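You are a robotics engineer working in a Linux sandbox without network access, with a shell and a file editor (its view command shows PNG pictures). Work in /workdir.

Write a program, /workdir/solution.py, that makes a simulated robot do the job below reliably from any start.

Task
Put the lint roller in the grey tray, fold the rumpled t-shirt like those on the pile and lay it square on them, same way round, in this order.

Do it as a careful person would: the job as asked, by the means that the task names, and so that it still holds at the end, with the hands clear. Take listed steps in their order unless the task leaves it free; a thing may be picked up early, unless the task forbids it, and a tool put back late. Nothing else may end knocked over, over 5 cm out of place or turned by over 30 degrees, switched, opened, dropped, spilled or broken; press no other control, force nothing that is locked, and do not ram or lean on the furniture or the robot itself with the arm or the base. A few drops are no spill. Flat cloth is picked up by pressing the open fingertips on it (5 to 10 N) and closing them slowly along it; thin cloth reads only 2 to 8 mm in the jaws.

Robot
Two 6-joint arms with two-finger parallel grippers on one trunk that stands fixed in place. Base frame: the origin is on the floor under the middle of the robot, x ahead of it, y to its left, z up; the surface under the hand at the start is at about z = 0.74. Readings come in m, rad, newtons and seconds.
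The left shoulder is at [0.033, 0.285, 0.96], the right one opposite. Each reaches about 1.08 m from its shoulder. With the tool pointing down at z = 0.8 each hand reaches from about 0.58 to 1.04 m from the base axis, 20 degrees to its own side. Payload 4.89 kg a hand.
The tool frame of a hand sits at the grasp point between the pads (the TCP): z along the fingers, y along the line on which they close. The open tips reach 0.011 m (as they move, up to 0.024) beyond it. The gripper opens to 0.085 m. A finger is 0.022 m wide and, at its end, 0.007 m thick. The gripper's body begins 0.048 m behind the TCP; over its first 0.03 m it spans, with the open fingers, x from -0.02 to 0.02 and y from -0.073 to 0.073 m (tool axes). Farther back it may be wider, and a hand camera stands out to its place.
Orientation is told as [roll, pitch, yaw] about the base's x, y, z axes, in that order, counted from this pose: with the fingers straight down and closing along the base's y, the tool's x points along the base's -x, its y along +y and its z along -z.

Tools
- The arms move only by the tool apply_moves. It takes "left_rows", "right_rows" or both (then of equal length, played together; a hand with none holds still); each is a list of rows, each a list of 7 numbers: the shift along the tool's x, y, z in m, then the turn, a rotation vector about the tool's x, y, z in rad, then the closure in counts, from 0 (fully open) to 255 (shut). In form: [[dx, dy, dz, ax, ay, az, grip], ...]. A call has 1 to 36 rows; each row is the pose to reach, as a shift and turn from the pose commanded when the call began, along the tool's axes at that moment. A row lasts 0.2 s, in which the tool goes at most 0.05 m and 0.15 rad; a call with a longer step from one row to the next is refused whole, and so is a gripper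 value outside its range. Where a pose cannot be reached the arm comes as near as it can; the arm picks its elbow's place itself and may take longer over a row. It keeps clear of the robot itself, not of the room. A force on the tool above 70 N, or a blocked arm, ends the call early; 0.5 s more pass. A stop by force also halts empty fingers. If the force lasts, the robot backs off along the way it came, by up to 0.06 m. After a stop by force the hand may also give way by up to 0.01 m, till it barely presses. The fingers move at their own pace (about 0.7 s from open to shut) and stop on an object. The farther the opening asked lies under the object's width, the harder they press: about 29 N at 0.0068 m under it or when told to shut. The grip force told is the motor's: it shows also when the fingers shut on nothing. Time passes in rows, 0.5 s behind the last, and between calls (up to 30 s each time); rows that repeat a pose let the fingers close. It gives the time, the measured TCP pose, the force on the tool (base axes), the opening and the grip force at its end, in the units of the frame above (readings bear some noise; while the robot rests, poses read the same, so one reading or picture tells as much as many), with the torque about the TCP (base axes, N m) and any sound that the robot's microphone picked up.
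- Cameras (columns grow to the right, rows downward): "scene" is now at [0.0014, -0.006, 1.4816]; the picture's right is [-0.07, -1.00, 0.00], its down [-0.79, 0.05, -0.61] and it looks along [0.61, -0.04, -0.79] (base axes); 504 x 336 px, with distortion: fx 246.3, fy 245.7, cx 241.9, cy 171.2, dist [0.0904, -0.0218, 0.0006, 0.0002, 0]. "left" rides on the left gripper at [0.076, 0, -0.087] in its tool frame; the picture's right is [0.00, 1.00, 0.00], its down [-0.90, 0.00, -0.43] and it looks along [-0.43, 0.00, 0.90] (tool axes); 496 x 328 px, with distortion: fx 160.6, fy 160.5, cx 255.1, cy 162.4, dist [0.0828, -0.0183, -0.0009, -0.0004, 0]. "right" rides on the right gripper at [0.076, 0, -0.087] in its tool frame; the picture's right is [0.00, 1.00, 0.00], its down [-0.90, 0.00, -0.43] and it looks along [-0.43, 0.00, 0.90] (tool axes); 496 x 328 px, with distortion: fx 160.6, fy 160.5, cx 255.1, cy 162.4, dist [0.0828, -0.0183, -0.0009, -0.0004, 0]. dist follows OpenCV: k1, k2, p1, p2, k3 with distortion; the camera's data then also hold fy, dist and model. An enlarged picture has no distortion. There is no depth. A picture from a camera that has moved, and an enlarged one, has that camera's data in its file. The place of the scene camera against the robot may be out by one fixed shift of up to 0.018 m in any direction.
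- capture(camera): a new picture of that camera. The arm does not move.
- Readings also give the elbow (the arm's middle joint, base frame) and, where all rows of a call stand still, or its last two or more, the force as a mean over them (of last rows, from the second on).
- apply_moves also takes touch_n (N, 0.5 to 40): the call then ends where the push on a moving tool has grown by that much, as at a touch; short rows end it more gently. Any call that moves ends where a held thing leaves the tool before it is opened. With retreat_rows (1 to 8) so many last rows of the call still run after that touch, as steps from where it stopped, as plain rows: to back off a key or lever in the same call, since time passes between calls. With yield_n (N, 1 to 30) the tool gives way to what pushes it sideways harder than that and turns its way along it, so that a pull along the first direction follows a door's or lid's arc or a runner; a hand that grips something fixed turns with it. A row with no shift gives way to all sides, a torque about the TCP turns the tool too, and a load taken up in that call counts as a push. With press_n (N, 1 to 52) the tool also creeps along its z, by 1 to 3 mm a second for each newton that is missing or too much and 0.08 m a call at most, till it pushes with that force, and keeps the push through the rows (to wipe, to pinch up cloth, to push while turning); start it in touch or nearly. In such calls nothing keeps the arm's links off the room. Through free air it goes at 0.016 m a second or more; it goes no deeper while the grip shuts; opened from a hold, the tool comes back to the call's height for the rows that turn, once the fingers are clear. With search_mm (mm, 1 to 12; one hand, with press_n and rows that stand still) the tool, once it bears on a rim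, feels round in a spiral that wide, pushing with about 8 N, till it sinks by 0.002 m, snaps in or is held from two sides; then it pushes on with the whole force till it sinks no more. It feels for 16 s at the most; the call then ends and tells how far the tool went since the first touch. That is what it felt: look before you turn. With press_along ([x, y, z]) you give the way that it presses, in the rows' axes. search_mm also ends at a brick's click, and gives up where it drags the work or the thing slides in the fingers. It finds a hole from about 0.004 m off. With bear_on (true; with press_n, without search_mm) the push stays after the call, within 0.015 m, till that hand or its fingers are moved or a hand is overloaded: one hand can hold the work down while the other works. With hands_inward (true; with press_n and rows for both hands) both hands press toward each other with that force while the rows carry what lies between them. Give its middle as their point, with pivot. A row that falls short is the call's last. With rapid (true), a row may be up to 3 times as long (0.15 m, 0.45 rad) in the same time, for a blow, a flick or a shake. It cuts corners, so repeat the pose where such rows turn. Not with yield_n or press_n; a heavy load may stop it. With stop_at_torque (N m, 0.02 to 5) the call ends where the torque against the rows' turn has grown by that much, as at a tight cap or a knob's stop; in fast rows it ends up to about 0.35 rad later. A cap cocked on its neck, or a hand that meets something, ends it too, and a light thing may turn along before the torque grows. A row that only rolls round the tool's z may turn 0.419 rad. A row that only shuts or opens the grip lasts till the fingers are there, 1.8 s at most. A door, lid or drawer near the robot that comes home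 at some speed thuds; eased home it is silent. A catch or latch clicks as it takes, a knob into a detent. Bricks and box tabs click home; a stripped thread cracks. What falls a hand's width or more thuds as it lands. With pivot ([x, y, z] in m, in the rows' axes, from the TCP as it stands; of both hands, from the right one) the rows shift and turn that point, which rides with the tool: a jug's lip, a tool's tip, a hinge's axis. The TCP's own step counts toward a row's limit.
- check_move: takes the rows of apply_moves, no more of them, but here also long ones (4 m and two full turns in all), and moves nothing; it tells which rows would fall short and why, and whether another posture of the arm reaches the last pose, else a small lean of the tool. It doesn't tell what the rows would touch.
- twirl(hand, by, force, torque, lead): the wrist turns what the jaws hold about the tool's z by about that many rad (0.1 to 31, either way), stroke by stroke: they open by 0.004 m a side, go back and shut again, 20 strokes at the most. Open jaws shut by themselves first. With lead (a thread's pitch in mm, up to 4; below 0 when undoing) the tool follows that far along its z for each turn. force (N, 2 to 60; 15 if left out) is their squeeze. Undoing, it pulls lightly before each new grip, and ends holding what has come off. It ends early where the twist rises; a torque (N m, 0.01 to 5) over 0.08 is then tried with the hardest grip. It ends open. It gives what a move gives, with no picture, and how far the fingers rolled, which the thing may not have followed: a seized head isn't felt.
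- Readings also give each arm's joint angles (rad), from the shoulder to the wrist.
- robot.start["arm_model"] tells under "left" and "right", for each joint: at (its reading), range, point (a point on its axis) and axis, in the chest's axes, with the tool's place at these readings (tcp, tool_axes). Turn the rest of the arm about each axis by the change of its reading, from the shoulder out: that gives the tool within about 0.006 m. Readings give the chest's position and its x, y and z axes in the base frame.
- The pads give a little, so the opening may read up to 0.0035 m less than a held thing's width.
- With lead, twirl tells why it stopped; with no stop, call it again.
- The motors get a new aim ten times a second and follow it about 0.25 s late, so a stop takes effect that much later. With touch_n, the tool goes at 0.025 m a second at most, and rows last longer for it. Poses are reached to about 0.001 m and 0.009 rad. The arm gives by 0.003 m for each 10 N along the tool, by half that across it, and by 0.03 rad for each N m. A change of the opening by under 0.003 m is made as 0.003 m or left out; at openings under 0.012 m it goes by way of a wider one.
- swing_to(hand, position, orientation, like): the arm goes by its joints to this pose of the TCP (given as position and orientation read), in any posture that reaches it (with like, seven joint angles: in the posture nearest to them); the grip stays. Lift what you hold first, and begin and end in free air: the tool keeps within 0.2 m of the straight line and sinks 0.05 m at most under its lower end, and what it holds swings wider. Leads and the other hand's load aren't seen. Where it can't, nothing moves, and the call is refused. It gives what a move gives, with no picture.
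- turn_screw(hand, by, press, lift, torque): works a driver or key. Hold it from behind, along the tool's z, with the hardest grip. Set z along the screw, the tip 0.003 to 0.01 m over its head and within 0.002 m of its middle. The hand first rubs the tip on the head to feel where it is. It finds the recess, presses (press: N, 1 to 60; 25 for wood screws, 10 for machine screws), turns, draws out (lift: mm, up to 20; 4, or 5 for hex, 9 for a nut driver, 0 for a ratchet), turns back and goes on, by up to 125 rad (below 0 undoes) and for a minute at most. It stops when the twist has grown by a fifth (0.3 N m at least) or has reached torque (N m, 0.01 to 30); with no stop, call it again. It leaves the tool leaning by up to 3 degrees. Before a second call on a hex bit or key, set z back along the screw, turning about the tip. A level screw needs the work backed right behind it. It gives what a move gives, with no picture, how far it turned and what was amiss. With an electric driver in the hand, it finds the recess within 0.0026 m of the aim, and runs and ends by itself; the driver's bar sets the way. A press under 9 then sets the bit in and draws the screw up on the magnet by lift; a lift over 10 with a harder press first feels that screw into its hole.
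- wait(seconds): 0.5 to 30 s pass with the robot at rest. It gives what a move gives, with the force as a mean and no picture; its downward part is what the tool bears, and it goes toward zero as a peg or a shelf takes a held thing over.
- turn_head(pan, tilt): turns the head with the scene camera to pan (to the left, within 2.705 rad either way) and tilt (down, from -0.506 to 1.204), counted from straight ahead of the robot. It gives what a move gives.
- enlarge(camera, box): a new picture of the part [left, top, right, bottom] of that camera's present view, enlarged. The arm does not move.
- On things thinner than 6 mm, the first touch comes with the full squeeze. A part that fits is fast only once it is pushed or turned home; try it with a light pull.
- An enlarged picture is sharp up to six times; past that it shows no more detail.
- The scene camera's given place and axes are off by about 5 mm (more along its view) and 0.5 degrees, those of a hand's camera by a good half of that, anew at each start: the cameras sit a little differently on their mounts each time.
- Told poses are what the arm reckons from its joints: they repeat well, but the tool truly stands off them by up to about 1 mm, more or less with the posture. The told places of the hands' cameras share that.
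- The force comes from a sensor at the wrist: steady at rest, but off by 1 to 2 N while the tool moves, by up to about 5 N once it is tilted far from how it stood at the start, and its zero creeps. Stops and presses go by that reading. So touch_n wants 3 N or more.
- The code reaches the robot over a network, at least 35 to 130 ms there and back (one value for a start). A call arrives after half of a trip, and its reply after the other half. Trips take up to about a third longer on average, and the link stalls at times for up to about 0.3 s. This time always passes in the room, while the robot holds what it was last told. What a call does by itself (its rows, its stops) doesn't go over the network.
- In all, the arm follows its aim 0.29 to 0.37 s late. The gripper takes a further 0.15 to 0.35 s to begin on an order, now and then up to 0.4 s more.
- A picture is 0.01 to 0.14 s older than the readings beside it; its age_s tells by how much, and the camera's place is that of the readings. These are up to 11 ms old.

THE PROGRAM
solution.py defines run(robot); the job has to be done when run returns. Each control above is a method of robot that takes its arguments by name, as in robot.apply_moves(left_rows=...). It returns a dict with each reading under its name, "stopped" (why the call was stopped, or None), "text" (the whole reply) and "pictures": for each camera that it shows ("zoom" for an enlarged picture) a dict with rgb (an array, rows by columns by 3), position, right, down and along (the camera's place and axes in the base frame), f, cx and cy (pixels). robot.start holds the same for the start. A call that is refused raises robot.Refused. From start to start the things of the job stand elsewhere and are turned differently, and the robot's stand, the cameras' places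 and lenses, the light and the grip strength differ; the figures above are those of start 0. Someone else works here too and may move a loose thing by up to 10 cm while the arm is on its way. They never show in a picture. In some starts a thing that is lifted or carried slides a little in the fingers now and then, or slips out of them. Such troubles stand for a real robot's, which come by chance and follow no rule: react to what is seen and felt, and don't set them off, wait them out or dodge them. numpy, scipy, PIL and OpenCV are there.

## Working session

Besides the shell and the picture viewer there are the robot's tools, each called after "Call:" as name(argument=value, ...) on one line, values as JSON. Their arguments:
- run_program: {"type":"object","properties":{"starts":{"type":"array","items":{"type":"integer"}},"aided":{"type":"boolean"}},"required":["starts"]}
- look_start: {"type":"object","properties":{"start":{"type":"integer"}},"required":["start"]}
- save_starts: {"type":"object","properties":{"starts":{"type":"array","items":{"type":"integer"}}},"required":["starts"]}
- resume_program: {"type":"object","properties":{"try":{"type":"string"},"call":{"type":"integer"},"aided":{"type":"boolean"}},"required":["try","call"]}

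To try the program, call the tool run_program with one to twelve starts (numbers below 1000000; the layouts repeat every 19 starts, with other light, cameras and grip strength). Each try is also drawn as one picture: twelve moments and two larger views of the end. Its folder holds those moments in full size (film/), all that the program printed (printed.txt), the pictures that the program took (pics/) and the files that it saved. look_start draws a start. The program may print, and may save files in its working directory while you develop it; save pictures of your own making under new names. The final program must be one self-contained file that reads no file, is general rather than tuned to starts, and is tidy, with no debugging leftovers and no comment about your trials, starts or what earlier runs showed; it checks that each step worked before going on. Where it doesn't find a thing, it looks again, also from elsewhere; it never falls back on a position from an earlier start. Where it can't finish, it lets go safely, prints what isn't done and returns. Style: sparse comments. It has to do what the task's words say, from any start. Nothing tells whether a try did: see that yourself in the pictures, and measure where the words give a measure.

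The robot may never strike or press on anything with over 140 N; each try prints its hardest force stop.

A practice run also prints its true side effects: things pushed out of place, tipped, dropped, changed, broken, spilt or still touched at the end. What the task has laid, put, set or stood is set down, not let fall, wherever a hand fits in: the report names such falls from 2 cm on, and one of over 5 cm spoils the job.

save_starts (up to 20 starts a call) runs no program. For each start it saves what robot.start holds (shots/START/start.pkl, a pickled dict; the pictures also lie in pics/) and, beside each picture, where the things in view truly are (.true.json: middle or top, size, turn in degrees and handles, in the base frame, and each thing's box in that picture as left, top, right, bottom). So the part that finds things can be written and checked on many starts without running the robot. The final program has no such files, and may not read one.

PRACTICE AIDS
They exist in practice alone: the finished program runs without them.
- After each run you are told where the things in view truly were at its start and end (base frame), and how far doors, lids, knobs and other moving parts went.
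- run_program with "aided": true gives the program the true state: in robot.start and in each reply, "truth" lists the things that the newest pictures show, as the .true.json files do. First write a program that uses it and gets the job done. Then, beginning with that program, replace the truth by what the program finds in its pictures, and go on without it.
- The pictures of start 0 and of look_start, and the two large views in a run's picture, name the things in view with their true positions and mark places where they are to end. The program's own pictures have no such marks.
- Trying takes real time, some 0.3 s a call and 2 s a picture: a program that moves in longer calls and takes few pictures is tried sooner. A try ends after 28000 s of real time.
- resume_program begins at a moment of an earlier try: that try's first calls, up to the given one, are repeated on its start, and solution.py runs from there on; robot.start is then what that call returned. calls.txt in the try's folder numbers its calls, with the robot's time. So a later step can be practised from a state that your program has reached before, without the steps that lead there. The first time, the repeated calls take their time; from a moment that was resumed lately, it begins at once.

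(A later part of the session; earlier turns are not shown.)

```bash
cd /workdir && cat src/a_geom.py src/b_motion.py src/c_view.py
```

```text
"""Lint roller into the tray; then spread the t-shirt, fold it and lay it on the pile."""
import itertools

import numpy as np
import cv2
from scipy import ndimage, optimize
from scipy.spatial.transform import Rotation

HANDS = ('left', 'right')
SIDE = {'left': 1, 'right': -1}
OTHER = {'left': 'right', 'right': 'left'}
UP = np.array([0.0, 0.0, 1.0])
DOWNWARD = np.diag([-1.0, 1.0, -1.0])
OPEN, SHUT = 0.085, 0.0


class Trouble(Exception):
    """A step did not work out."""


# ---------------------------------------------------------------- geometry

def unit(v):
    v = np.asarray(v, float)
    return v / max(np.linalg.norm(v), 1e-9)


def norm(v):
    return float(np.linalg.norm(v))


def at(xy, z):
    return np.array([xy[0], xy[1], z], float)


def heading(v):
    return float(np.arctan2(v[1], v[0]))


def along(angle):
    return np.array([np.cos(angle), np.sin(angle)])


def across(v):
    return np.array([-v[1], v[0]])


def wrap(angle, period=2 * np.pi):
    return (angle + period / 2) % period - period / 2


def rotation(rotvec):
    return cv2.Rodrigues(np.asarray(rotvec, float))[0]


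def rotvec(matrix):
    return Rotation.from_matrix(matrix).as_rotvec()


def tool(yaw=0.0, lean=0.0):
    """Fingers down, turned by yaw, then leaning toward that heading about the closing line."""
    return rotation([0, 0, yaw]) @ rotation([0, -lean, 0]) @ DOWNWARD


def tip_length(opening):
    """How far the fingertips reach beyond the TCP."""
    return 0.024 - 0.057 * (1 - np.sqrt(1 - ((opening / 2 - 0.006) / 0.057) ** 2))


def fingertip_depth(R, opening):
    """How far below the TCP the fingertips' lowest edge lies."""
    return -tip_length(opening) * R[2, 2] + 0.011 * abs(R[2, 0]) + (opening / 2 + 0.007) * abs(R[2, 1])


class Arm:
    """Closed-form kinematics of one arm, elbow up."""

    def __init__(self, hand, start):
        model = start['arm_model'][hand]
        point = np.array(model['point']) + start['chest position']
        self.side = SIDE[hand]
        self.base = point[0]
        self.limits = np.array(model['range'])[[0, 1, 3, 4, 5, 6]]
        axis = np.array(model['axis'])

        def length(i, j):
            return norm(np.cross(point[j] - point[i], axis[i]))
        self.upper, self.fore = length(1, 3), length(3, 4)
        self.offset = abs((point[5] - point[0]) @ axis[1])
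        tcp = np.array(model['tcp']) + start['chest position']
        self.hand = abs((tcp - point[5]) @ axis[6])
        self.wrist = abs((point[6] - point[5]) @ axis[5])

    def solve(self, p, R):
        """Joint angles, the links' end points and the reach to spare; None if out of range."""
        z = R[:, 2]
        centre = p - self.hand * z - self.base
        out = centre[0] ** 2 + centre[1] ** 2 - self.offset ** 2
        if out < 0.005:
            return None
        out = np.sqrt(out)
        pan = heading(centre) + self.side * np.arctan2(self.offset, out)
        e, n = at(along(pan), 0), at(across(along(pan)), 0)
        sideways = self.side * (z @ n)
        if abs(sideways) > 0.93:
            return None
        phi = np.arctan2(-z[2], z @ e)
        w = np.sin(phi) * e + np.cos(phi) * UP
        a, b = out - self.wrist * np.sin(phi), centre[2] - self.wrist * np.cos(phi)
        spare = self.upper + self.fore - np.hypot(a, b)
        bend = (a * a + b * b - self.upper ** 2 - self.fore ** 2) / (2 * self.upper * self.fore)
        if abs(bend) > 0.998:
            return None
        elbow = np.arccos(bend)
        lift = np.arctan2(a, b) - np.arctan2(self.fore * np.sin(elbow), self.upper + self.fore * bend)
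        x = R[:, 0]
        roll = np.arctan2(self.side * (x @ np.cross(z, w)), -x @ w)
        q = np.array([-self.side * pan, lift, elbow, lift + elbow + np.pi / 2 - phi,
                      np.pi / 2 + np.arcsin(sideways), roll])
        if np.any(q < self.limits[:, 0] + 0.05) or np.any(q > self.limits[:, 1] - 0.05):
            return None
        joint = self.upper * (np.sin(lift) * e + np.cos(lift) * UP)
        inward = -self.side * self.offset * n
        chain = [inward, joint + inward, joint, a * e + b * UP, a * e + b * UP + inward, centre]
        return q, np.array(chain + [p - 0.03 * z - self.base]) + self.base, spare

    def reaches(self, p, R, spare=0.012):
        found = self.solve(p, R)
        return found is not None and found[2] >= spare

    def lean_to_reach(self, p, R, most=2.2):
        """R, leaning outward just as far as the reach needs."""
        axis = at(across(unit((p - self.base)[:2])), 0)
        for spare in (0.025, 0.008):
            for lean in np.arange(0, most + 0.01, 0.04):
                leaning = rotation(-lean * axis) @ R
                if self.reaches(p, leaning, spare):
                    return leaning
        return None


# ---------------------------------------------------------------- motion

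class Goal:
    """Where a hand is to go; what is None stays. R leans by itself where the reach needs it."""

    def __init__(self, p=None, R=None, opening=None):
        self.p = None if p is None else np.array(p, float)
        self.R, self.opening = R, opening


class Leg:
    """One straight stretch for one or both hands; pace is the longest step of a row."""

    def __init__(self, goals=None, pace=0.048, rows=1, **hands):
        self.goals, self.pace, self.rows = dict(goals or {}, **hands), pace, rows


FAST = 0.13
FREE_AIR = 0.85
LINK_RADII = (0.1, 0.07, 0.065, 0.056, 0.056, 0.056)


class Hands:
    def __init__(self, robot):
        self.robot = robot
        self.now = robot.start
        self.arm = {h: Arm(h, robot.start) for h in HANDS}
        self.p, self.R, self.opening = {}, {}, {}
        for h in HANDS:
            self.sync(h)
            self.opening[h] = OPEN if self.gap(h) > 0.02 else SHUT
        self.wanted = dict(self.R)

    def pose(self, h):
        turn = Rotation.from_euler('xyz', self.now[h + '_orientation']).as_matrix()
        return np.array(self.now[h + '_position'], float), turn @ DOWNWARD

    def sync(self, h):
        self.p[h], self.R[h] = self.pose(h)

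    def gap(self, h):
        return self.now[h + '_opening']

    def squeeze(self, h):
        return self.now[h + '_finger_force']

    def force(self, h):
        return np.array(self.now[h + '_force'], float)

    def holds(self, h):
        return self.squeeze(h) > 1.5 and self.gap(h) > 0.0012

    def clearance(self, poses):
        """The least room between the two arms at these poses."""
        balls = []
        for h in HANDS:
            found = self.arm[h].solve(*poses[h])
            if found is None:
                return -1.0
            balls.append(np.linspace(found[1][:-1], found[1][1:], 10, axis=1).reshape(-1, 3))
        radii = np.repeat(LINK_RADII, 10)
        return float((np.linalg.norm(balls[0][:, None] - balls[1], axis=2) - radii[:, None] - radii).min())

    def posture(self, wanted, fixed):
        """Poses that lean from those wanted just as far as the reach and the other arm need."""
        poses = dict(fixed)
        for h, (p, R) in wanted.items():
            poses[h] = (p, self.arm[h].lean_to_reach(p, R))
            if poses[h][1] is None:
                raise Trouble(f'the {h} hand cannot reach {np.round(p, 2)}')
        if not wanted or self.clearance(poses) >= 0:
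            return poses
        for lean in np.arange(0.08, 0.7, 0.08):
            tries = [{**poses, h: (poses[h][0], rotation(lean * at(along(way), 0)) @ poses[h][1])}
                     for h in wanted for way in np.arange(8) * np.pi / 4]
            best = max(tries, key=self.clearance)
            if self.clearance(best) >= 0:
                return best
        return poses

    def plan(self, legs):
        """Rows as absolute poses for each hand, and the orientations wanted at the end."""
        moving = [h for h in HANDS if any(h in leg.goals for leg in legs)]
        poses = {h: (self.p[h], self.R[h]) for h in HANDS}
        wanted, opening = dict(self.wanted), dict(self.opening)
        rows = {h: [] for h in moving}
        for leg in legs:
            goals = {h: leg.goals.get(h, Goal()) for h in moving}
            shift = {h: np.zeros(3) if goal.p is None else goal.p - poses[h][0] for h, goal in goals.items()}
            turn = {h: np.zeros(3) if goal.R is None else rotvec(wanted[h].T @ goal.R) for h, goal in goals.items()}
            widen = {h: 0 if goal.opening is None else goal.opening - opening[h] for h, goal in goals.items()}
            active = [h for h in moving if norm(shift[h]) + norm(turn[h]) > 1e-6]
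            pieces = max(1, int(np.ceil(max(norm(shift[h]) for h in moving) / (8 * 0.048))))
            for _ in range(pieces):
                for h in active:
                    wanted[h] = wanted[h] @ rotation(turn[h] / pieces)
                to = self.posture({h: (poses[h][0] + shift[h] / pieces, wanted[h]) for h in active}, poses)
                turns = {h: rotvec(poses[h][1].T @ to[h][1]) for h in moving}
                turn_pace = 0.14 if leg.pace <= 0.05 else 0.3
                count = max([leg.rows] + [int(np.ceil(max(norm(shift[h]) / pieces / leg.pace,
                                                           norm(turns[h]) / turn_pace))) for h in moving])
                for h in moving:
                    p, R = poses[h]
                    rows[h] += [(p + u * shift[h] / pieces, R @ rotation(u * turns[h]),
                                 opening[h] + u * widen[h] / pieces) for u in np.arange(1, count + 1) / count]
                    opening[h] += widen[h] / pieces
                poses = to
        return rows, wanted

    def go(self, *legs, **options):
        """Play the legs. Returns True where a touch that was asked for ended them."""
        rows, wanted = self.plan(legs)
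        if any(leg.pace > 0.05 for leg in legs):
            options['rapid'] = True
        count = len(next(iter(rows.values())))
        for first in range(0, count, 36):
            batch = {h: poses[first:first + 36] for h, poses in rows.items()}
            call = {h + '_rows': [[*map(float, self.R[h].T @ (p - self.p[h])), *map(float, rotvec(self.R[h].T @ R)),
                                   float(np.clip(255 * (1 - opening / OPEN), 0, 255))] for p, R, opening in poses]
                    for h, poses in batch.items()}
            try:
                self.now = self.robot.apply_moves(**call, **options)
            except self.robot.Refused as refusal:
                raise Trouble(f'a move was refused: {refusal}')
            short = 'out of reach' in self.now['text']
            for h, poses in batch.items():
                self.p[h], self.R[h], self.opening[h] = poses[-1]
                self.wanted[h] = wanted[h]
                off = norm(self.pose(h)[0] - self.p[h])
                if self.now['stopped'] or short or (off > 0.002 and self.p[h][2] > FREE_AIR):
                    self.sync(h)
                    short = short and (off > 0.01 or len(batch) > 1)
            if self.now['stopped'] and 'touch_n' in options and 'as was asked' in self.now['stopped']:
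                return True
            if self.now['stopped'] or short:
                raise Trouble(self.now['stopped'] or 'a move fell short')
        return False


# ---------------------------------------------------------------- pictures

def project(picture, points):
    d = np.asarray(points, np.float32) - np.asarray(picture['position'], np.float32)
    axes = np.array([picture['right'], picture['down'], picture['along']], np.float32)
    x, y, z = np.moveaxis(d @ axes.T, -1, 0)
    z = np.maximum(z, 1e-3)
    x, y = np.clip(x / z, -2.2, 2.2), np.clip(y / z, -2.2, 2.2)
    if picture.get('dist') is not None:
        k1, k2, p1, p2, k3 = np.float32(picture['dist'])
        r2 = np.minimum(x * x + y * y, 3.2)
        k = 1 + r2 * (k1 + r2 * (k2 + r2 * k3))
        x, y = (x * k + 2 * p1 * x * y + p2 * (r2 + 2 * x * x),
                y * k + p1 * (r2 + 2 * y * y) + 2 * p2 * x * y)
    return np.stack([picture['cx'] + picture['f'] * x, picture['cy'] + picture.get('fy', picture['f']) * y], -1)


def ray(picture, pixel):
    f = picture['f']
    matrix = np.array([[f, 0, picture['cx']], [0, picture.get('fy', f), picture['cy']], [0, 0, 1]])
    dist = np.asarray(picture['dist'], float) if picture.get('dist') is not None else None
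    x, y = cv2.undistortPoints(np.array([[pixel]], float), matrix, dist).ravel()
    return unit(x * np.asarray(picture['right']) + y * np.asarray(picture['down']) + picture['along'])


class Grid:
    """A map of a level plane: rows run with x, columns with y."""

    def __init__(self, low, high, cell):
        self.low, self.cell = np.array(low, float), cell
        self.shape = tuple(np.ceil((np.array(high) - self.low) / cell).astype(int) + 1)
        self.xy = np.float32(self.low + cell * np.moveaxis(np.indices(self.shape), 0, -1))

    def pixels(self, xy):
        return ((np.asarray(xy) - self.low) / self.cell)[..., ::-1]

    def places(self, pixels):
        return self.low + self.cell * np.asarray(pixels, float)[..., ::-1]

    def fill(self, polygon):
        mask = np.zeros(self.shape, np.uint8)
        cv2.fillPoly(mask, [np.int32(np.round(16 * self.pixels(polygon)))], 1, shift=4)
        return mask > 0

    def disc(self, radius):
        size = 2 * max(1, int(round(radius / self.cell))) + 1
        return cv2.getStructuringElement(cv2.MORPH_ELLIPSE, (size, size))

    def morph(self, mask, kind, radius):
        return cv2.morphologyEx(np.uint8(mask), kind, self.disc(radius)) > 0

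    def blobs(self, mask, least):
        """Connected parts of at least that area, the largest first."""
        count, labels, stats, _ = cv2.connectedComponentsWithStats(np.uint8(mask))
        order = 1 + np.argsort(-stats[1:, cv2.CC_STAT_AREA])
        return [labels == i for i in order if stats[i, cv2.CC_STAT_AREA] * self.cell ** 2 >= least]

    def area(self, mask):
        return np.count_nonzero(mask) * self.cell ** 2

    def outline(self, mask):
        contours = cv2.findContours(np.uint8(mask), cv2.RETR_EXTERNAL, cv2.CHAIN_APPROX_NONE)[0]
        return self.places(max(contours, key=len)[:, 0])

    def view(self, picture, z):
        """The picture's colours on the plane at height z, and where they are valid."""
        uv = np.float32(project(picture, np.dstack([self.xy, np.full(self.shape, z, np.float32)])))
        rgb = cv2.remap(picture['rgb'], uv, None, cv2.INTER_LINEAR)
        seen = cv2.remap(np.uint8(~picture['hidden']), uv, None, cv2.INTER_NEAREST) > 0
        return rgb, seen


def tint(rgb):
    """Above 0 for blue, below 0 for wood, near 0 for grey and white."""
    rgb = np.float32(rgb)
    return (rgb[..., 2] - rgb[..., 0]) / (rgb[..., 2] + rgb[..., 0] + 12)


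def robot_mask(picture, hands):
    """Where the arms and grippers stand in a picture."""
    mask = np.zeros(picture['rgb'].shape[:2], np.uint8)
    balls = []
    for h in HANDS:
        p, R = hands.pose(h)
        found = hands.arm[h].solve(p, R)
        own = norm(p + R @ [0.076, 0, -0.087] - picture['position']) < 0.03
        if found is not None:
            chain = list(found[1][:-1]) + [p - 0.15 * R[:, 2]]
            for a, b, radius in zip(chain, chain[1:], (0.085, 0.075, 0.068, 0.062, 0.062, 0.055)):
                balls += [(a + u * (b - a), radius) for u in np.linspace(0, 1, 3 + int(norm(b - a) / 0.03))]
            balls += [(chain[5] - 0.04 * R[:, 2], 0.06), (chain[1] + 0.3 * (chain[1] - chain[2]), 0.08)]
        if not own:
            balls.append((p + R @ [0.07, 0, -0.095], 0.04))
        half = hands.gap(h) / 2
        tip = tip_length(2 * half)
        parts = [[(x, y, z) for x in (-0.03, 0.03) for y in (-0.04, 0.04) for z in (-0.15, -0.052)]]
        for s in (-1, 1):
            parts.append([(x, s * (half + y), z) for x in (-0.013, 0.013) for y in (-0.002, 0.012)
                          for z in (tip + 0.002, tip - 0.045)])
            parts.append([(x, s * y, z) for x in (-0.021, 0.021)
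                          for y, z in ((half - 0.002, tip - 0.04), (half + 0.03, tip - 0.042), (0.075, -0.07), (0, -0.085))])
        for part in parts:
            corners = p + np.array(part) @ R.T
            if np.any((corners - picture['position']) @ picture['along'] > 0.02):
                pairs = [a + u * (b - a) for a in corners for b in corners for u in (0.2, 0.4)]
                ahead = [q for q in pairs + list(corners) if (q - picture['position']) @ picture['along'] > 0.01]
                cv2.fillConvexPoly(mask, cv2.convexHull(np.int32(project(picture, np.array(ahead)))), 1)
    ring = np.array([along(a) for a in np.linspace(0, 2 * np.pi, 12, endpoint=False)])
    for centre, radius in balls:
        sight = centre - picture['position']
        if sight @ picture['along'] > 0.3 * norm(sight) and norm(sight) > 1.2 * radius:
            a = unit(np.cross(sight, picture['down']))
            rim = centre + 1.08 * radius * (ring[:, :1] * a + ring[:, 1:] * np.cross(unit(sight), a))
            cv2.fillConvexPoly(mask, cv2.convexHull(np.int32(project(picture, rim))), 1)
    return mask > 0
```

```bash
cd /workdir && cat src/d_find.py
```

```text
WOOD_TINT, CLOTH_TINT = -0.31, 0.26


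def colour_cast(pictures):
    """How far a camera's tints are off, judged by the wooden top."""
    values = np.concatenate([tint(p['rgb'])[~p['hidden'] & (p['rgb'].max(2) > 70)] for p in pictures])
    values = values[values < -0.2]
    if len(values) < 2000:
        return 0.0
    counts, edges = np.histogram(values, np.arange(-0.5, -0.245, 0.005))
    return float(edges[np.argmax(ndimage.gaussian_filter1d(np.float32(counts), 3))] - WOOD_TINT)


class Map:
    """One or more pictures laid on a level plane; each cell is taken from the steepest view of it."""

    def __init__(self, grid, pictures, z):
        self.grid, self.z = grid, z
        self.rgb = np.zeros(grid.shape + (3,), np.uint8)
        self.tint = np.zeros(grid.shape, np.float32)
        best = np.full(grid.shape, np.inf, np.float32)
        for picture in pictures:
            rgb, seen = grid.view(picture, z)
            x, y, height = picture['position'] - at((0, 0), z)
            cost = np.float32(np.hypot(grid.xy[..., 0] - x, grid.xy[..., 1] - y) / height + picture['doubt'])
            take = seen & (cost < best)
            best[take] = cost[take]
            self.rgb[take] = rgb[take]
            self.tint[take] = (tint(rgb) - picture['cast'])[take]
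        self.seen = np.isfinite(best)
        self.wood = self.seen & (self.tint < -0.225)
        self.blue = self.seen & (self.tint > 0.12)

    def cloth(self, within=True):
        """Blue parts out to their true edges, with prints and dark folds filled in."""
        grid = self.grid
        core = grid.morph(self.blue & within, cv2.MORPH_OPEN, 0.004)
        mask = grid.morph(core, cv2.MORPH_DILATE, 0.008) & self.seen & (self.tint > -0.06) & within
        return ndimage.binary_fill_holes(mask)


class Box:
    """A rectangle on a plane; its length runs along the heading yaw."""

    def __init__(self, centre, length, width, yaw):
        self.centre, self.length, self.width, self.yaw = np.array(centre, float), length, width, yaw

    @classmethod
    def around(cls, points):
        centre, (a, b), angle = cv2.minAreaRect(np.float32(points))
        yaw = np.radians(angle) + (0 if a >= b else np.pi / 2)
        return cls(centre, max(a, b), min(a, b), wrap(yaw, np.pi))

    def place(self, ahead, left):
        return self.centre + ahead * along(self.yaw) + left * across(along(self.yaw))

    def local(self, points):
        return (np.asarray(points) - self.centre) @ np.array([along(self.yaw), across(along(self.yaw))]).T

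    def corners(self, margin=0.0):
        a, b = self.length / 2 + margin, self.width / 2 + margin
        return np.array([self.place(a, b), self.place(a, -b), self.place(-a, -b), self.place(-a, b)])


def find_table(top):
    """Near, far, right and left bounds of the wooden top."""
    grid = top.grid
    parts = grid.blobs(grid.morph(top.wood, cv2.MORPH_OPEN, 0.012), 0.03)
    if not parts:
        return None
    wood = np.any(parts, 0)
    rows = np.flatnonzero(wood.sum(1) * grid.cell > 0.3)
    columns = np.flatnonzero(wood.sum(0) * grid.cell > 0.15)
    if not len(rows) or not len(columns):
        return None
    (near, right), (far, left) = grid.places([[columns[0], rows[0]], [columns[-1], rows[-1]]])
    return near, far, right, left


def grey_things(top, table):
    grid = top.grid
    cloth = grid.morph(top.cloth(), cv2.MORPH_DILATE, 0.006)
    mask = top.seen & (top.tint > -0.17) & ~cloth & table
    return grid.blobs(ndimage.binary_fill_holes(grid.morph(mask, cv2.MORPH_OPEN, 0.005)), 0.003)


def whole(top, mask):
    """Nothing of the thing can be hidden or out of the picture."""
    return bool(top.seen[top.grid.morph(mask, cv2.MORPH_DILATE, 0.008)].all())


def find_tray(top, table):
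    for mask in grey_things(top, table):
        box = Box.around(top.grid.outline(mask))
        if 0.24 < box.length < 0.4 and 0.09 < box.width < 0.2 and whole(top, mask):
            return box
    return None


def find_roller(top, table):
    """A box whose heading points from the handle to the roll."""
    grid = top.grid
    for mask in grey_things(top, table):
        points = grid.xy[mask].astype(float)
        middle = points.mean(0)
        axis = np.linalg.svd(points - middle, full_matrices=False)[2][0]
        for _ in range(2):
            s = (points - middle) @ axis
            low, high = s.min(), s.max()
            ends = [points[abs(s - low - part * (high - low)) < 0.02] for part in (0.2, 0.75)]
            if min(map(len, ends)) == 0:
                break
            if len(ends[0]) > len(ends[1]):
                axis = -axis
        else:
            handle, roll = (end.mean(0) for end in ends)
            width = len(ends[1]) * grid.cell ** 2 / 0.04
            if 0.17 < high - low < 0.28 and 0.035 < width < 0.08 and whole(top, mask):
                axis = unit(roll - handle)
                s = (points - handle) @ axis
                return Box(handle + axis * (s.min() + s.max()) / 2, np.ptp(s), width, heading(axis))
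    return None


def fit_box(points, yaw):
    """The rectangle that the middle parts of an outline's four sides follow."""
    box = Box.around(points)
    if abs(wrap(box.yaw - yaw, np.pi)) > np.pi / 4:
        box = Box(box.centre, box.width, box.length, box.yaw + np.pi / 2)
    box.yaw = yaw + wrap(box.yaw - yaw, np.pi)
    for _ in range(3):
        a, b = box.local(points).T
        sides = [(a, b, abs(b) < 0.42 * box.width, 1), (b, a, abs(a) < 0.42 * box.length, -1)]
        edges, turns = [], []
        for depth, run, middle, sense in sides:
            for sign in (1, -1):
                on = middle & (sign * depth > 0)
                if on.sum() < 10:
                    return box
                edges.append(np.mean(depth[on]))
                turns.append((-sense * np.polyfit(run[on], depth[on], 1)[0], np.ptp(run[on]) ** 3))
        turn = np.average([t for t, _ in turns], weights=[w for _, w in turns])
        box = Box(box.place((edges[0] + edges[1]) / 2, (edges[2] + edges[3]) / 2),
                  edges[0] - edges[1], edges[2] - edges[3], box.yaw + turn)
    return box


def find_pile(top, table):
    """The blue thing with the squarest outline."""
    found = []
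    for mask in top.grid.blobs(top.cloth(table), 0.06):
        box = Box.around(top.grid.outline(mask))
        found.append((top.grid.area(mask) / (box.length * box.width), mask))
    if not found:
        return None
    fullness, mask = max(found, key=lambda item: item[0])
    return mask if fullness > 0.8 else None


def find_roll(top, within):
    """The roller's white roll alone, for where it lies on something else."""
    grid = top.grid
    neutral = top.seen & (abs(top.tint) < 0.14) & within
    if grid.area(neutral) < 0.003:
        return None
    light = top.rgb.min(2)
    peak = np.percentile(light[neutral], 100 * (1 - 0.001 / grid.area(neutral)))
    for part in (0.72, 0.78, 0.84, 0.9):
        for mask in grid.blobs(grid.morph(neutral & (light > part * peak), cv2.MORPH_OPEN, 0.011), 0.0025):
            box = Box.around(grid.outline(mask))
            if 0.085 < box.length < 0.135 and 0.03 < box.width < 0.068:
                return box
    return None


# The shirt seen from the middle between its collar's tips: places as (ahead, left).
SHIRT_LENGTH, SHIRT_WIDTH = 0.66, 0.49
TOP_EDGE = np.array([(-0.017, 0.0), (-0.013, 0.04), (0.0, 0.072), (-0.015, 0.095), (-0.029, 0.13), (-0.07, 0.21), (-0.16, 0.36)])


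def top_edge(left):
    return np.interp(np.abs(left), TOP_EDGE[:, 1], TOP_EDGE[:, 0])


class Shirt:
    """What a map shows of the loose shirt."""

    def __init__(self, top, mask):
        self.grid, self.mask = top.grid, mask
        self.outline = self.grid.outline(mask)
        self.points = self.grid.xy[mask].astype(float)
        self.centre = self.points.mean(0)
        self.depth = self.grid.cell * np.where(mask, ndimage.distance_transform_edt(mask) - 0.5,
                                               0.5 - ndimage.distance_transform_edt(~mask))
        letters = (self.depth > 0.012) & top.seen & (top.tint < 0.1)
        letters &= top.rgb[..., 0] > 1.6 * np.median(top.rgb[..., 0][mask])
        self.printed = self.grid.area(letters) > 0.002
        self.print_at = self.grid.xy[letters].mean(0) if self.printed else None

    def inside(self, points):
        """How far within the outline these places lie."""
        cells = (np.asarray(points) - self.grid.low) / self.grid.cell
        return ndimage.map_coordinates(self.depth, cells.T, order=1, mode='nearest')

    def fit_collar(self, seeds, reach, most):
        """The frame whose top edge, out to that reach on either side, follows the outline; None if none does."""
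        left = np.linspace(-reach, reach, 45)[:, None]
        ahead = top_edge(left)

        def misses(pose):
            return self.inside(pose[:2] + ahead * along(pose[2]) + left * across(along(pose[2])))
        seeds = sorted(seeds, key=lambda pose: np.mean(misses(pose) ** 2))[:6]
        fits = [optimize.least_squares(misses, seed, loss='soft_l1', f_scale=0.003, x_scale=(1, 1, 8), max_nfev=25)
                for seed in seeds]
        best = min(fits, key=lambda fit: fit.cost)
        self.miss = np.sqrt(np.mean(best.fun ** 2)) #D
        if np.sqrt(np.mean(best.fun ** 2)) > most:
            return None
        return Box(best.x[:2], 0, 0, wrap(best.x[2]))

    def collar(self):
        line, step = self.outline, int(0.09 / self.grid.cell)
        seeds = []
        for i in range(0, len(line), 2):
            out = across(unit(line[(i + step) % len(line)] - line[i - step % len(line)]))
            out *= np.sign(np.diff(self.inside([line[i] + 0.03 * out, line[i] - 0.03 * out]))[0]) or 1
            seeds.append(np.array([*(line[i] + 0.02 * out), heading(out)]))
        return self.fit_collar(seeds, 0.14, 0.005)

    def cover(self, frame):
        """The part of the spread-out body that the cloth fills."""
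        places = [frame.place(ahead, left) for ahead in np.linspace(-0.09, 0.02 - SHIRT_LENGTH, 20)
                  for left in np.linspace(-0.47, 0.47, 16) * SHIRT_WIDTH]
        return float(np.mean(self.inside(places) > 0))

    def edge(self, start, way):
        """Where a line from a place within leaves the cloth."""
        steps = np.arange(0, 0.7, 0.001)
        out = np.flatnonzero(self.inside(start + steps[:, None] * way) < 0)
        return start + steps[out[0] if len(out) else -1] * way

    def folded(self):
        """The box of a folded shirt, from its back end to the collar's tips; None if it is not folded."""
        box = Box.around(self.outline)
        if not 0.2 < box.width < 0.38 or self.grid.area(self.mask) < 0.77 * box.length * box.width:
            return None
        box = fit_box(self.outline, box.yaw)
        ways = (1, -1) if box.length < 0.5 or not self.printed else (np.sign(box.local(self.print_at)[0]),)
        collar = self.fit_collar([np.array([*box.place(way * (box.length / 2 + 0.012), left), heading(way * along(box.yaw))])
                                  for way in ways for left in (-0.02, 0, 0.02)], 0.1, 0.008)
        if collar is None or abs(wrap(box.yaw - collar.yaw, np.pi)) > 0.35:
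            return None
        box.yaw = collar.yaw + wrap(box.yaw - collar.yaw, np.pi)
        (front, self.collar_left), back = box.local(collar.centre), -box.length / 2
        return Box(box.place((front + back) / 2, 0), front - back, box.width, box.yaw)

    def sides(self, box, stations):
        """How far the cloth reaches to the left and to the right of the box's axis at these places along it."""
        left = across(along(box.yaw))
        return np.array([[box.local(self.edge(box.place(ahead, 0), way * left))[1] for ahead in stations] for way in (1, -1)])

    def proud(self, box):
        """How far the cloth sticks out of that box."""
        return float((abs(box.local(self.outline)) - (box.length / 2, box.width / 2)).max())

    def sharpest_tip(self):
        """The end of the cloth that stands out most, those toward the robot first."""
        body = self.grid.morph(self.mask, cv2.MORPH_OPEN, 0.03)
        cells = tuple(np.int32(np.round((self.outline - self.grid.low) / self.grid.cell)).T)
        beyond = self.grid.cell * ndimage.distance_transform_edt(~body)[cells] if body.any() else 0
        offset = self.outline - self.centre
        return self.outline[np.argmax(beyond + 0.15 * np.linalg.norm(offset, axis=1) - 0.15 * offset[:, 0])]

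    def inward(self, tip):
        return unit(self.points[np.linalg.norm(self.points - tip, axis=1) < 0.05].mean(0) - tip)
```

```bash
cd /workdir && cat src/e_job.py dev/harness.py dev/build.py dev/last.sh dev/show.sh dev/tops.py
```

```text
# ---------------------------------------------------------------- the table and its rigid things

ROLL, BALANCE, ROLL_MIDDLE = 0.0255, 0.035, 0.055
TRAY_FLOOR, TRAY_RIM = 0.004, 0.028


class Bench:
    """Looking at the table; moving the roller, the tray and the pile."""

    def __init__(self, robot):
        self.robot = robot
        self.hands = Hands(robot)
        self.go = self.hands.go
        self.z = 0.74
        self.cast = {}
        self.roller_yaw = 0.0
        self.first = [self.label(camera, robot.start['pictures'][camera]) for camera in HANDS + ('scene',)]

    def label(self, camera, picture):
        picture = dict(picture, rgb=np.ascontiguousarray(picture['rgb'], np.uint8),
                       position=np.array(picture['position'], float), doubt=float(camera == 'scene'))
        picture['hidden'] = robot_mask(picture, self.hands)
        if camera not in self.cast:
            self.cast[camera] = colour_cast([picture])
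        picture['cast'] = self.cast[camera]
        return picture

    def picture(self, camera):
        return self.label(camera, self.robot.capture(camera=camera)['pictures'][camera])

    def enlarged(self, camera, picture, points):
        """A sharper picture of the part of the view that holds these points."""
        height, width = picture['rgb'].shape[:2]
        uv = project(picture, points)
        low = np.clip(uv.min(0) - 3, 0, (width - 30, height - 20))
        high = np.clip(uv.max(0) + 3, low + (30, 20), (width, height))
        reply = self.robot.enlarge(camera=camera, box=[int(v) for v in (*low, *high)])
        return self.label(camera, reply['pictures']['zoom'])

    def over(self, h, xy, height):
        """A goal from which the hand's camera has that place in the clear part of its view."""
        arm = self.hands.arm[h]
        x, y = max(xy[0], 0.36), xy[1]
        for _ in range(40):
            for lean in np.arange(0, 0.36, 0.05):
                p = np.array([x - 0.9 * height * np.tan(lean), y, self.z + height])
                if arm.reaches(p, tool(0, lean), 0.025):
                    return Goal(p, tool(0, lean), OPEN)
            x, y = (x, y) + 0.02 * unit(arm.base[:2] - (x, y))
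        raise Trouble(f'the {h} hand cannot look at {np.round(xy, 2)}')

    def rest(self, h):
        """A place out of the other hand's way."""
        y = max(self.table[3] - 0.1, 0.45) if h == 'left' else min(self.table[2] + 0.15, -0.45)
        return self.over(h, (0.45, y), 0.4)

    def on_table(self, grid, margin=0.012):
        near, far, right, left = self.table
        return grid.fill([(near + margin, right + margin), (far - margin, right + margin),
                          (far - margin, left - margin), (near + margin, left - margin)])

    def survey(self):
        room = Grid((0.1, -1.3), (1.5, 1.3), 0.006)
        self.table = find_table(Map(room, self.first, self.z))
        for pan in (0.0, 0.6, -0.6):
            if self.table is None:
                self.robot.turn_head(pan=pan, tilt=0.85)
                self.table = find_table(Map(room, [self.picture('scene')], self.z))
        if self.table is None:
            raise Trouble('the table is not in sight')
        near, far, right, left = self.table
        for shift in (0.0, 0.1, -0.08):
            self.go(Leg(left=self.over('left', (near + 0.24 + shift, left - 0.3), 0.44),
                        right=self.over('right', (near + 0.3 + shift, right + 0.33), 0.46), pace=FAST))
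            self.cast = {'scene': self.cast['scene']}
            pictures = [self.picture(h) for h in HANDS]
            seen = find_table(Map(room, pictures, self.z))
            if seen is None:
                continue
            self.table = (seen[0], far, seen[2], seen[3])
            self.grid = Grid((seen[0] - 0.15, seen[2] - 0.03), (far, seen[3] + 0.03), 0.003)
            top = Map(self.grid, pictures, self.z + 0.03)
            table = self.on_table(self.grid)
            self.tray, pile = find_tray(top, table), find_pile(top, table)
            save('survey', top.rgb) #D
            if self.tray is not None and pile is not None:
                self.pile = Box.around(self.grid.outline(pile))
                return
        raise Trouble('the tray or the pile is not in sight')

    def feel_pile(self):
        """The pile's height, by a light touch."""
        hands, spot, opening = self.hands, self.pile.place(-0.1, 0), 0.04
        self.go(Leg(right=Goal(at(spot, self.z + 0.16), tool(), opening), pace=FAST),
                Leg(right=Goal(at(spot, self.z + 0.1))))
        if not self.go(Leg(right=Goal(at(spot, self.z + 0.03)), pace=0.0025), touch_n=4):
            raise Trouble('the pile was not felt')
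        p, R = hands.pose('right')
        self.pile_z = p[2] - fingertip_depth(R, opening)
        self.go(Leg(right=Goal(at(spot, self.z + 0.2)), pace=FAST))

    def measure_pile(self, z):
        """The outline of the pile's top, which is at about that height."""
        for ahead, height in ((0.01, 0.42), (-0.04, 0.5), (0.07, 0.5)):
            self.go(Leg(right=self.over('right', self.pile.place(ahead, 0), height), pace=FAST))
            picture = self.picture('right')
            sharp = self.enlarged('right', picture, [at(c, z) for c in self.pile.corners(0.09)])
            grid = Grid(self.pile.centre - 0.33, self.pile.centre + 0.33, 0.002)
            top = Map(grid, [sharp], z - 0.004)
            save('pile', top.rgb) #D
            mask = find_pile(top, grid.fill(self.pile.corners(0.09)) & self.on_table(grid, -0.02))
            if mask is not None and whole(top, mask):
                seen = Shirt(top, mask)
                box = seen.folded()
                if box is not None:
                    self.pile = box
                    note('pile', box.centre, box.length, box.width, np.degrees(box.yaw), z, seen.print_at is not None and box.local(seen.print_at), true_pile()) #D
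                    return seen
        raise Trouble('the pile is not in sight')

    def pushing_pose(self, ends, yaw, way, lean):
        """Orientation, opening and height with which both fingers push side by side between these places."""
        arm = self.hands.arm['right']
        for tilt in np.arange(0, 0.61, 0.05):
            R = rotation(-tilt * at(across(along(yaw)), 0)) @ tool(yaw + way * np.pi / 2, lean)
            opening = min(OPEN, 0.025 / max(np.sin(tilt), 0.01))
            z = self.z + 0.004 + fingertip_depth(R, opening)
            if all(arm.reaches(at(xy, z + dz), R) for xy in ends for dz in (0, 0.1)):
                return R, opening, z
        raise Trouble('the side of the pile is out of reach')

    def push_pile(self, goal, z):
        """Push the pile sideways toward that box with the flats of the fingers, then look at it."""
        pile, ahead = self.pile, along(goal.yaw)
        sideways = (goal.centre - pile.centre) @ across(ahead)
        way, distance = np.sign(sideways), abs(sideways)
        normal = way * across(ahead)
        drift = np.clip((goal.centre - pile.centre) @ ahead / distance, -0.24, 0.24)
        contact = pile.place(0.008 - drift * pile.width / 2, -way * pile.width / 2)
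        lean = 0.4 if z > self.pile_z else 0.0
        path = normal + drift * ahead
        R, opening, level = self.pushing_pose([contact - 0.045 * normal, contact + distance * path], goal.yaw, way, lean)
        if opening < OPEN:
            distance = min(distance, 0.13)
        begin, end = contact - 0.045 * normal, contact + distance * path - 0.014 * normal
        self.go(Leg(right=Goal(at(begin, level + 0.14), R, opening), pace=FAST), Leg(right=Goal(at(begin, level + 0.04))))
        if self.go(Leg(right=Goal(at(begin, level))), touch_n=6):
            end = begin
        else:
            self.go(Leg(right=Goal(at(contact - 0.014 * normal, level)), pace=0.012), Leg(right=Goal(at(end, level)), pace=0.018))
            self.pile = Box(pile.centre + distance * path, pile.length, pile.width, goal.yaw)
        self.go(Leg(right=Goal(at(end - 0.03 * normal, level + 0.01))), Leg(right=Goal(at(end - 0.04 * normal, level + 0.15))))
        return self.measure_pile(z)

    def pile_home(self, z):
        for _ in range(4):
            off = self.home.local(self.pile.centre)
            if abs(off[1]) < 0.02 and abs(off[0]) < 0.04:
                return
            self.go(Leg(left=self.rest('left'), pace=FAST))
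            goal = self.home
            if abs(off[0]) > 0.03 + 0.24 * abs(off[1]):
                goal = Box(self.home.place(off[0] / 2, abs(off[0]) / 0.45), 0, 0, self.home.yaw)
            self.push_pile(goal, z)
        if norm(self.pile.centre - self.home.centre) > 0.045:
            raise Trouble('the pile is not back in its place')

    def search(self, finder, z, near):
        """Look for a thing from where the hands are, then from other places."""
        x, y = near
        for offset in (None, (0.0, 0.42), (0.1, 0.5), (-0.1, 0.36), (0.22, 0.45)):
            if offset is not None:
                middle = np.clip(y, self.table[2] + 0.4, self.table[3] - 0.3)
                self.go(Leg({h: self.over(h, (x + offset[0], middle + 0.22 * SIDE[h]), offset[1]) for h in HANDS}, FAST))
            pictures = [self.picture(h) for h in HANDS]
            pictures.sort(key=lambda picture: norm(picture['position'][:2] - near))
            for views in ([pictures[0]], [pictures[1]], pictures):
                found = finder(Map(self.grid, views, z), self.on_table(self.grid, 0.004))
                if found is not None:
                    return found
        return None

    def see_tray(self):
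        """Look at the tray from above. Returns the roller if that lies in it or on it."""
        self.go(Leg(left=self.over('left', self.tray.place(0.01, 0), 0.32), pace=FAST))
        top = Map(self.grid, [self.picture('left')], self.z + TRAY_RIM)
        save('tray', top.rgb) #D
        tray = find_tray(top, self.on_table(self.grid, 0.004)) or self.search(find_tray, self.z + TRAY_RIM, self.tray.centre)
        roll = find_roll(top, self.grid.fill((tray or self.tray).corners(0.08)))
        if tray is None and roll is None:
            raise Trouble('the tray is not in sight')
        if tray is not None and (roll is None or tray.length < self.tray.length + 0.015):
            self.tray = tray
        note('tray', tray and (tray.centre, tray.length, tray.width, np.degrees(tray.yaw)), roll and (roll.centre, roll.length, roll.width, np.degrees(roll.yaw))) #D
        return roll and self.with_handle(roll, top)

    def with_handle(self, roll, top):
        """The whole roller of a roll: its handle lies on the side with no wood or cloth, else as it last lay."""
        def grey(yaw):
            handle = Box(roll.centre - 0.11 * along(yaw), 0.08, 0.016, yaw)
            cells = top.grid.fill(handle.corners()) & top.seen
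            return np.mean(abs(top.tint[cells]) < 0.14) if cells.any() else 0.5
        yaw = self.roller_yaw + wrap(roll.yaw - self.roller_yaw, np.pi)
        if grey(yaw + np.pi) > grey(yaw) + 0.3:
            yaw += np.pi
        return Box(roll.centre - ROLL_MIDDLE * along(yaw), 0.216, roll.width, yaw)

    def in_tray(self, roller):
        ends = self.tray.local([roller.place(way * roller.length / 2, 0) for way in (1, -1)])
        return bool(np.all(abs(ends) < (self.tray.length / 2 - 0.004, self.tray.width / 2 - 0.015)))

    def roller_anywhere(self, top, table):
        roller = find_roller(top, table)
        roll = None if roller else find_roll(top, table)
        return roller or (roll and self.with_handle(roll, top))

    def roller_plan(self, roller):
        """The hand, grip and laying pose with the least lean."""
        grip = at(roller.place(BALANCE, 0), self.z + ROLL + 0.002)
        options = []
        for h, arm in self.hands.arm.items():
            for lean, flip, ahead in itertools.product(np.arange(-0.6, 0.61, 0.05), (0, np.pi), (0, np.pi)):
                yaw, turn = wrap(roller.yaw + flip), wrap(self.tray.yaw + ahead - roller.yaw)
                if abs(yaw) > 2.2 or abs(yaw + turn) > 2.9:
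                    continue
                spot = at(self.tray.centre + BALANCE * along(roller.yaw + turn), grip[2] + TRAY_FLOOR)
                options.append((abs(lean) + 0.2 * abs(turn) + 0.1 * abs(yaw), h, tool(yaw, lean), spot, tool(yaw + turn, lean), turn))
        for _, h, R, spot, laid, turn in sorted(options, key=lambda option: option[0]):
            if all(self.hands.arm[h].reaches(p + dz * UP, pose) for p, pose in ((grip, R), (spot, laid)) for dz in (0, 0.12)):
                return h, grip, R, spot, laid, roller.yaw + turn
        raise Trouble('the lint roller is out of reach')

    def carry_roller(self, roller):
        """One try at taking the roller and laying it in the tray."""
        hands = self.hands
        h, grip, R, spot, laid, yaw = self.roller_plan(roller)
        opening = 0.068 if norm(roller.centre - self.tray.centre) < 0.15 else OPEN
        self.roller_yaw = roller.yaw
        self.go(Leg({h: Goal(grip + 0.16 * UP, R, opening), OTHER[h]: self.rest(OTHER[h])}, FAST))
        try:
            self.go(Leg({h: Goal(grip + 0.06 * UP)}))
            top = Map(self.grid, [self.picture(h)], self.z + ROLL)
            roll = self.grid.fill(Box(roller.place(ROLL_MIDDLE, 0), 0.085, 0.03, roller.yaw).corners()) & top.seen
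            if roll.any() and np.mean(abs(top.tint[roll]) < 0.14) < 0.7:
                raise Trouble('the lint roller is no longer there')
            self.go(Leg({h: Goal(grip)}, 0.005), touch_n=6)
            self.go(Leg({h: Goal(opening=SHUT)}))
            note('roller gap', hands.gap(h), hands.p[h]) #D
            if abs(hands.gap(h) - 2 * ROLL) > 0.008:
                raise Trouble('the fingers are not on the roll')
            above = self.z + 0.15
            self.go(Leg({h: Goal(at(grip, above))}, 0.03), Leg({h: Goal(at(spot, above), laid)}), Leg({h: Goal(spot + 0.035 * UP)}, 0.03))
            self.roller_yaw = yaw
            self.go(Leg({h: Goal(spot - 0.003 * UP)}, 0.004), touch_n=4)
        finally:
            self.go(Leg({h: Goal(opening=0.066)}), Leg({h: Goal(at(hands.p[h], self.z + 0.2))}))
        if h == 'right':
            self.go(Leg(right=self.rest(h), pace=FAST))

    def stow_roller(self):
        roller = self.see_tray()
        near = (self.tray.centre + 2 * self.pile.centre) / 3
        for _ in range(7):
            if roller is not None and self.in_tray(roller):
                return
            roller = roller or self.search(self.roller_anywhere, self.z + ROLL, near)
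            if roller is None:
                raise Trouble('the lint roller is not in sight')
            note('roller', roller.centre, np.degrees(roller.yaw)) #D
            near = roller.centre
            try:
                self.carry_roller(roller)
            except Trouble as trouble:
                print('Trying the lint roller again:', trouble)
                note('TROUBLE', trouble) #D
                self.go(Leg(right=self.over('right', (near[0], min(near[1], self.tray.centre[1] - 0.4)), 0.42),
                            left=self.rest('left'), pace=FAST))
            roller = self.see_tray()
        if roller is None or not self.in_tray(roller):
            raise Trouble('the lint roller is not in the tray')

    def slide_tray(self, goal):
        """Take the tray by its left wall, beside the roller's handle, and slide it to that place."""
        hands = self.hands
        for _ in range(3):
            shift = goal - self.tray.centre
            if norm(shift) < 0.025:
                return
            grip = at(self.tray.place(-0.03 * np.cos(self.roller_yaw - self.tray.yaw), self.tray.width / 2 - 0.004), self.z + 0.036)
            R = self.hands.arm['left'].lean_to_reach(grip + at(shift, 0), tool(self.tray.yaw), 0.5)
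            if R is None:
                break
            self.go(Leg(left=Goal(grip + 0.09 * UP, R, 0.03), pace=FAST), Leg(left=Goal(grip + 0.025 * UP)))
            if not self.go(Leg(left=Goal(grip), pace=0.005), touch_n=6):
                self.go(Leg(left=Goal(opening=SHUT)))
                note('tray gap', hands.gap('left')) #D
                if 0.0015 < hands.gap('left') < 0.01:
                    self.go(Leg(left=Goal(grip + at(shift, 0)), pace=0.02))
                    self.tray.centre = self.tray.centre + shift
            self.go(Leg(left=Goal(opening=0.025)), Leg(left=Goal(hands.p['left'] + 0.12 * UP)))
            self.see_tray()
        if norm(goal - self.tray.centre) > 0.04:
            raise Trouble('the tray does not slide to its place')
import time as _time, pickle as _pickle, traceback as _tb
_T0 = _time.time()
_LOG = open('log.txt', 'a')
_STATE = {'n': 0, 'truth': None}
def _fmt(v):
    if isinstance(v, (float, np.floating)): return '%.4g' % v if abs(v) > 10 else '%.3f' % v
    if isinstance(v, (np.ndarray, tuple, list)): return '[' + ' '.join(_fmt(x) for x in v) + ']'
    if isinstance(v, dict): return '{' + ', '.join(f'{k}:{_fmt(x)}' for k, x in v.items()) + '}'
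    return str(v)
def note(*a): _LOG.write('# ' + ' '.join(_fmt(x) for x in a) + '\n'); _LOG.flush()
def save(name, im, flip=True):
    im = np.dstack([np.uint8(im) * 255] * 3) if im.ndim == 2 else im
    cv2.imwrite('d%03d_%s.png' % (_STATE['n'], name), np.ascontiguousarray(im[::-1, ::-1, ::-1] if flip else im[:, :, ::-1]))
def true_shirt(): return _STATE['truth']
def true_pile(): return _STATE.get('pile')
def keep(name, obj): _pickle.dump(obj, open('k%03d_%s.pkl' % (_STATE['n'], name), 'wb'))
class Proxy:
    def __init__(s, robot):
        s._r = robot; s.start = robot.start; s.Refused = robot.Refused; s._f = open('replies.pkl', 'ab'); s._old = []
        if robot.start['clock'] > 0:
            import glob, os, re
            number = re.search(r'start(\d+)', os.getcwd()).group(1)
            for d in sorted(glob.glob('/workdir/runs/%s_start%s' % (globals().get('RESUME', '*'), number))):
                if os.path.abspath(d) == os.getcwd(): continue
                old = []
                with open(d + '/replies.pkl', 'rb') as f:
                    while True:
                        try: old.append(_pickle.load(f))
                        except Exception: break
                hit = [int(l.split()[0]) for l in open(d + '/calls.txt') if l[:1].isdigit() and abs(float(l.split()[1]) - robot.start['clock']) < 0.051]
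                if hit: s._old = old[:hit[-1] + 1]; break
            note('resumed', d, len(s._old) - 1, robot.start['clock'])
            s.start = s._replayed()
        else: s._store('start', {}, robot.start)
    def _replayed(s):
        r = s._old.pop(0); _pickle.dump(r, s._f); s._f.flush(); _STATE['n'] = r[0]; o = dict(r[3])
        for t in o.get('truth') or []:
            if t['name'] == 'blue work t-shirt': _STATE['truth'] = t
        o['pictures'] = {c: dict(p, rgb=cv2.imdecode(p['rgb'], 1)) for c, p in o['pictures'].items()}
        return o
    def skip(s, hands):
        while s._old:
            o = s._replayed()
            if 'left_position' in o: hands.now = o
        for h in HANDS:
            hands.sync(h); hands.wanted[h] = hands.R[h]; hands.opening[h] = hands.gap(h) if hands.gap(h) > 0.015 else SHUT
    def _store(s, name, kw, o):
        if o.get('truth'): _STATE['pile'] = [(t['centre'], t['yaw']) for t in o['truth'] if t['name'].startswith('folded')]
        for t in o.get('truth') or []:
            if t['name'] == 'blue work t-shirt': _STATE['truth'] = t
        d = dict(o)
        d['pictures'] = {c: dict(p, rgb=cv2.imencode('.png', np.asarray(p['rgb'], np.uint8), [cv2.IMWRITE_PNG_COMPRESSION, 1])[1]) for c, p in (o.get('pictures') or {}).items()}
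        _pickle.dump((_STATE['n'], name, kw, d), s._f); s._f.flush()
    def __getattr__(s, name):
        f = getattr(s._r, name)
        def call(**kw):
            if s._old:
                if s._old[0][1] != name: raise RuntimeError('replay differs at %d: %s for %s' % (s._old[0][0], name, s._old[0][1]))
                return s._replayed()
            _STATE['n'] += 1
            try: o = f(**kw)
            except Exception as e:
                note('REFUSED', name, e); raise
            s._store(name, kw, o)
            if 'left_position' in o:
                rows = len(kw.get('left_rows') or kw.get('right_rows') or [])
                _LOG.write('%d %s%s r%.0f t%.1f %s %s\n' % (_STATE['n'], name[:5], rows, _time.time() - _T0, o['clock'], ' '.join('%s%s F%s o%.1f' % (h[0].upper(), _fmt(o[h + '_position']), _fmt([str(x) for x in o[h + '_force']]), 1000 * o[h + '_opening']) for h in HANDS if h + '_rows' in kw), (o['stopped'] or '')[:100]))
                for l in o['text'].split('\n'):
                    if (':' not in l[:26] and 'allow a turn' not in l and not l.startswith('stopped')) or 'sound' in l: _LOG.write('   !! ' + l[:200] + '\n')
                _LOG.flush()
            return o
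        return call
_run = run
def run(robot):
    try: _run(Proxy(robot))
    except Exception:
        note('CRASH', _tb.format_exc())
    note('end real', _time.time() - _T0, 'cpu', _time.process_time())
import sys,glob
src=''.join(open(f).read() for f in sorted(glob.glob('/workdir/src/*.py')))
if len(sys.argv)>1 and sys.argv[1]=='final':
    src=''.join(l for l in src.splitlines(True) if not l.rstrip().endswith('#D'))
else:
    for f in sys.argv[1:]: src+='\n'+open(f).read()
    src+='\n'+open('/workdir/dev/harness.py').read()
compile(src,'solution.py','exec')
open('/workdir/solution.py','w').write(src)
cd /workdir; date; d=$(ls -d runs/* | tail -1); echo $d; grep -E "${1:-^#|!!|stopped}" $d/log.txt | grep -v "^# strip" | cut -c1-${2:-300}; python3 dev/tops.py 3 600 $(ls $d/d*.png | tail -n +2) $(ls $d/pics/*.png | grep -E "scene" | grep -v 000_)
#!/bin/bash
# show.sh RUN pattern : logs of a batch
cd /workdir; date
for d in $(ls -d runs/$1*); do echo "== $d"; grep -E "${2:-^#|!!}" $d/log.txt | cut -c1-${3:-200}; done
import sys,glob,cv2,numpy as np
sys.path.insert(0,'/workdir/dev'); from mont import mont
# tops.py COLS WIDTH files: crop to the blue part
cols,w=int(sys.argv[1]),int(sys.argv[2]); ims=[]
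for f in sys.argv[3:]:
    im=cv2.imread(f); b=im.astype(int); m=np.uint8((b[...,0]-b[...,2])>0.15*(b[...,0]+b[...,2]+12))
    n,l,st,c=cv2.connectedComponentsWithStats(cv2.morphologyEx(m,cv2.MORPH_OPEN,np.ones((3,3))))
    if 'top' in f and n>1:
        H,W=m.shape; k=max(range(1,n),key=lambda i: st[i,4]*(0.2 if c[i][0]>0.72*W and st[i,2]<110 else 1)); x,y=st[k,0]+st[k,2]//2,st[k,1]+st[k,3]//2
        r=max(st[k,2],st[k,3]*1.25)//2+14; im=cv2.copyMakeBorder(im,300,300,300,300,0)[300+y-int(r*.8):300+y+int(r*.8),300+x-int(r):300+x+int(r)]
    s=min(w/im.shape[1],w*.8/im.shape[0]); im=cv2.resize(im,None,fx=s,fy=s,interpolation=cv2.INTER_CUBIC)
    cv2.putText(im,f.split('start')[1].replace('.png',''),(3,14),0,0.5,(0,255,255),1); ims.append(im)
mont(ims,'/workdir/v/m.png',cols,w,int(w*.8))
```

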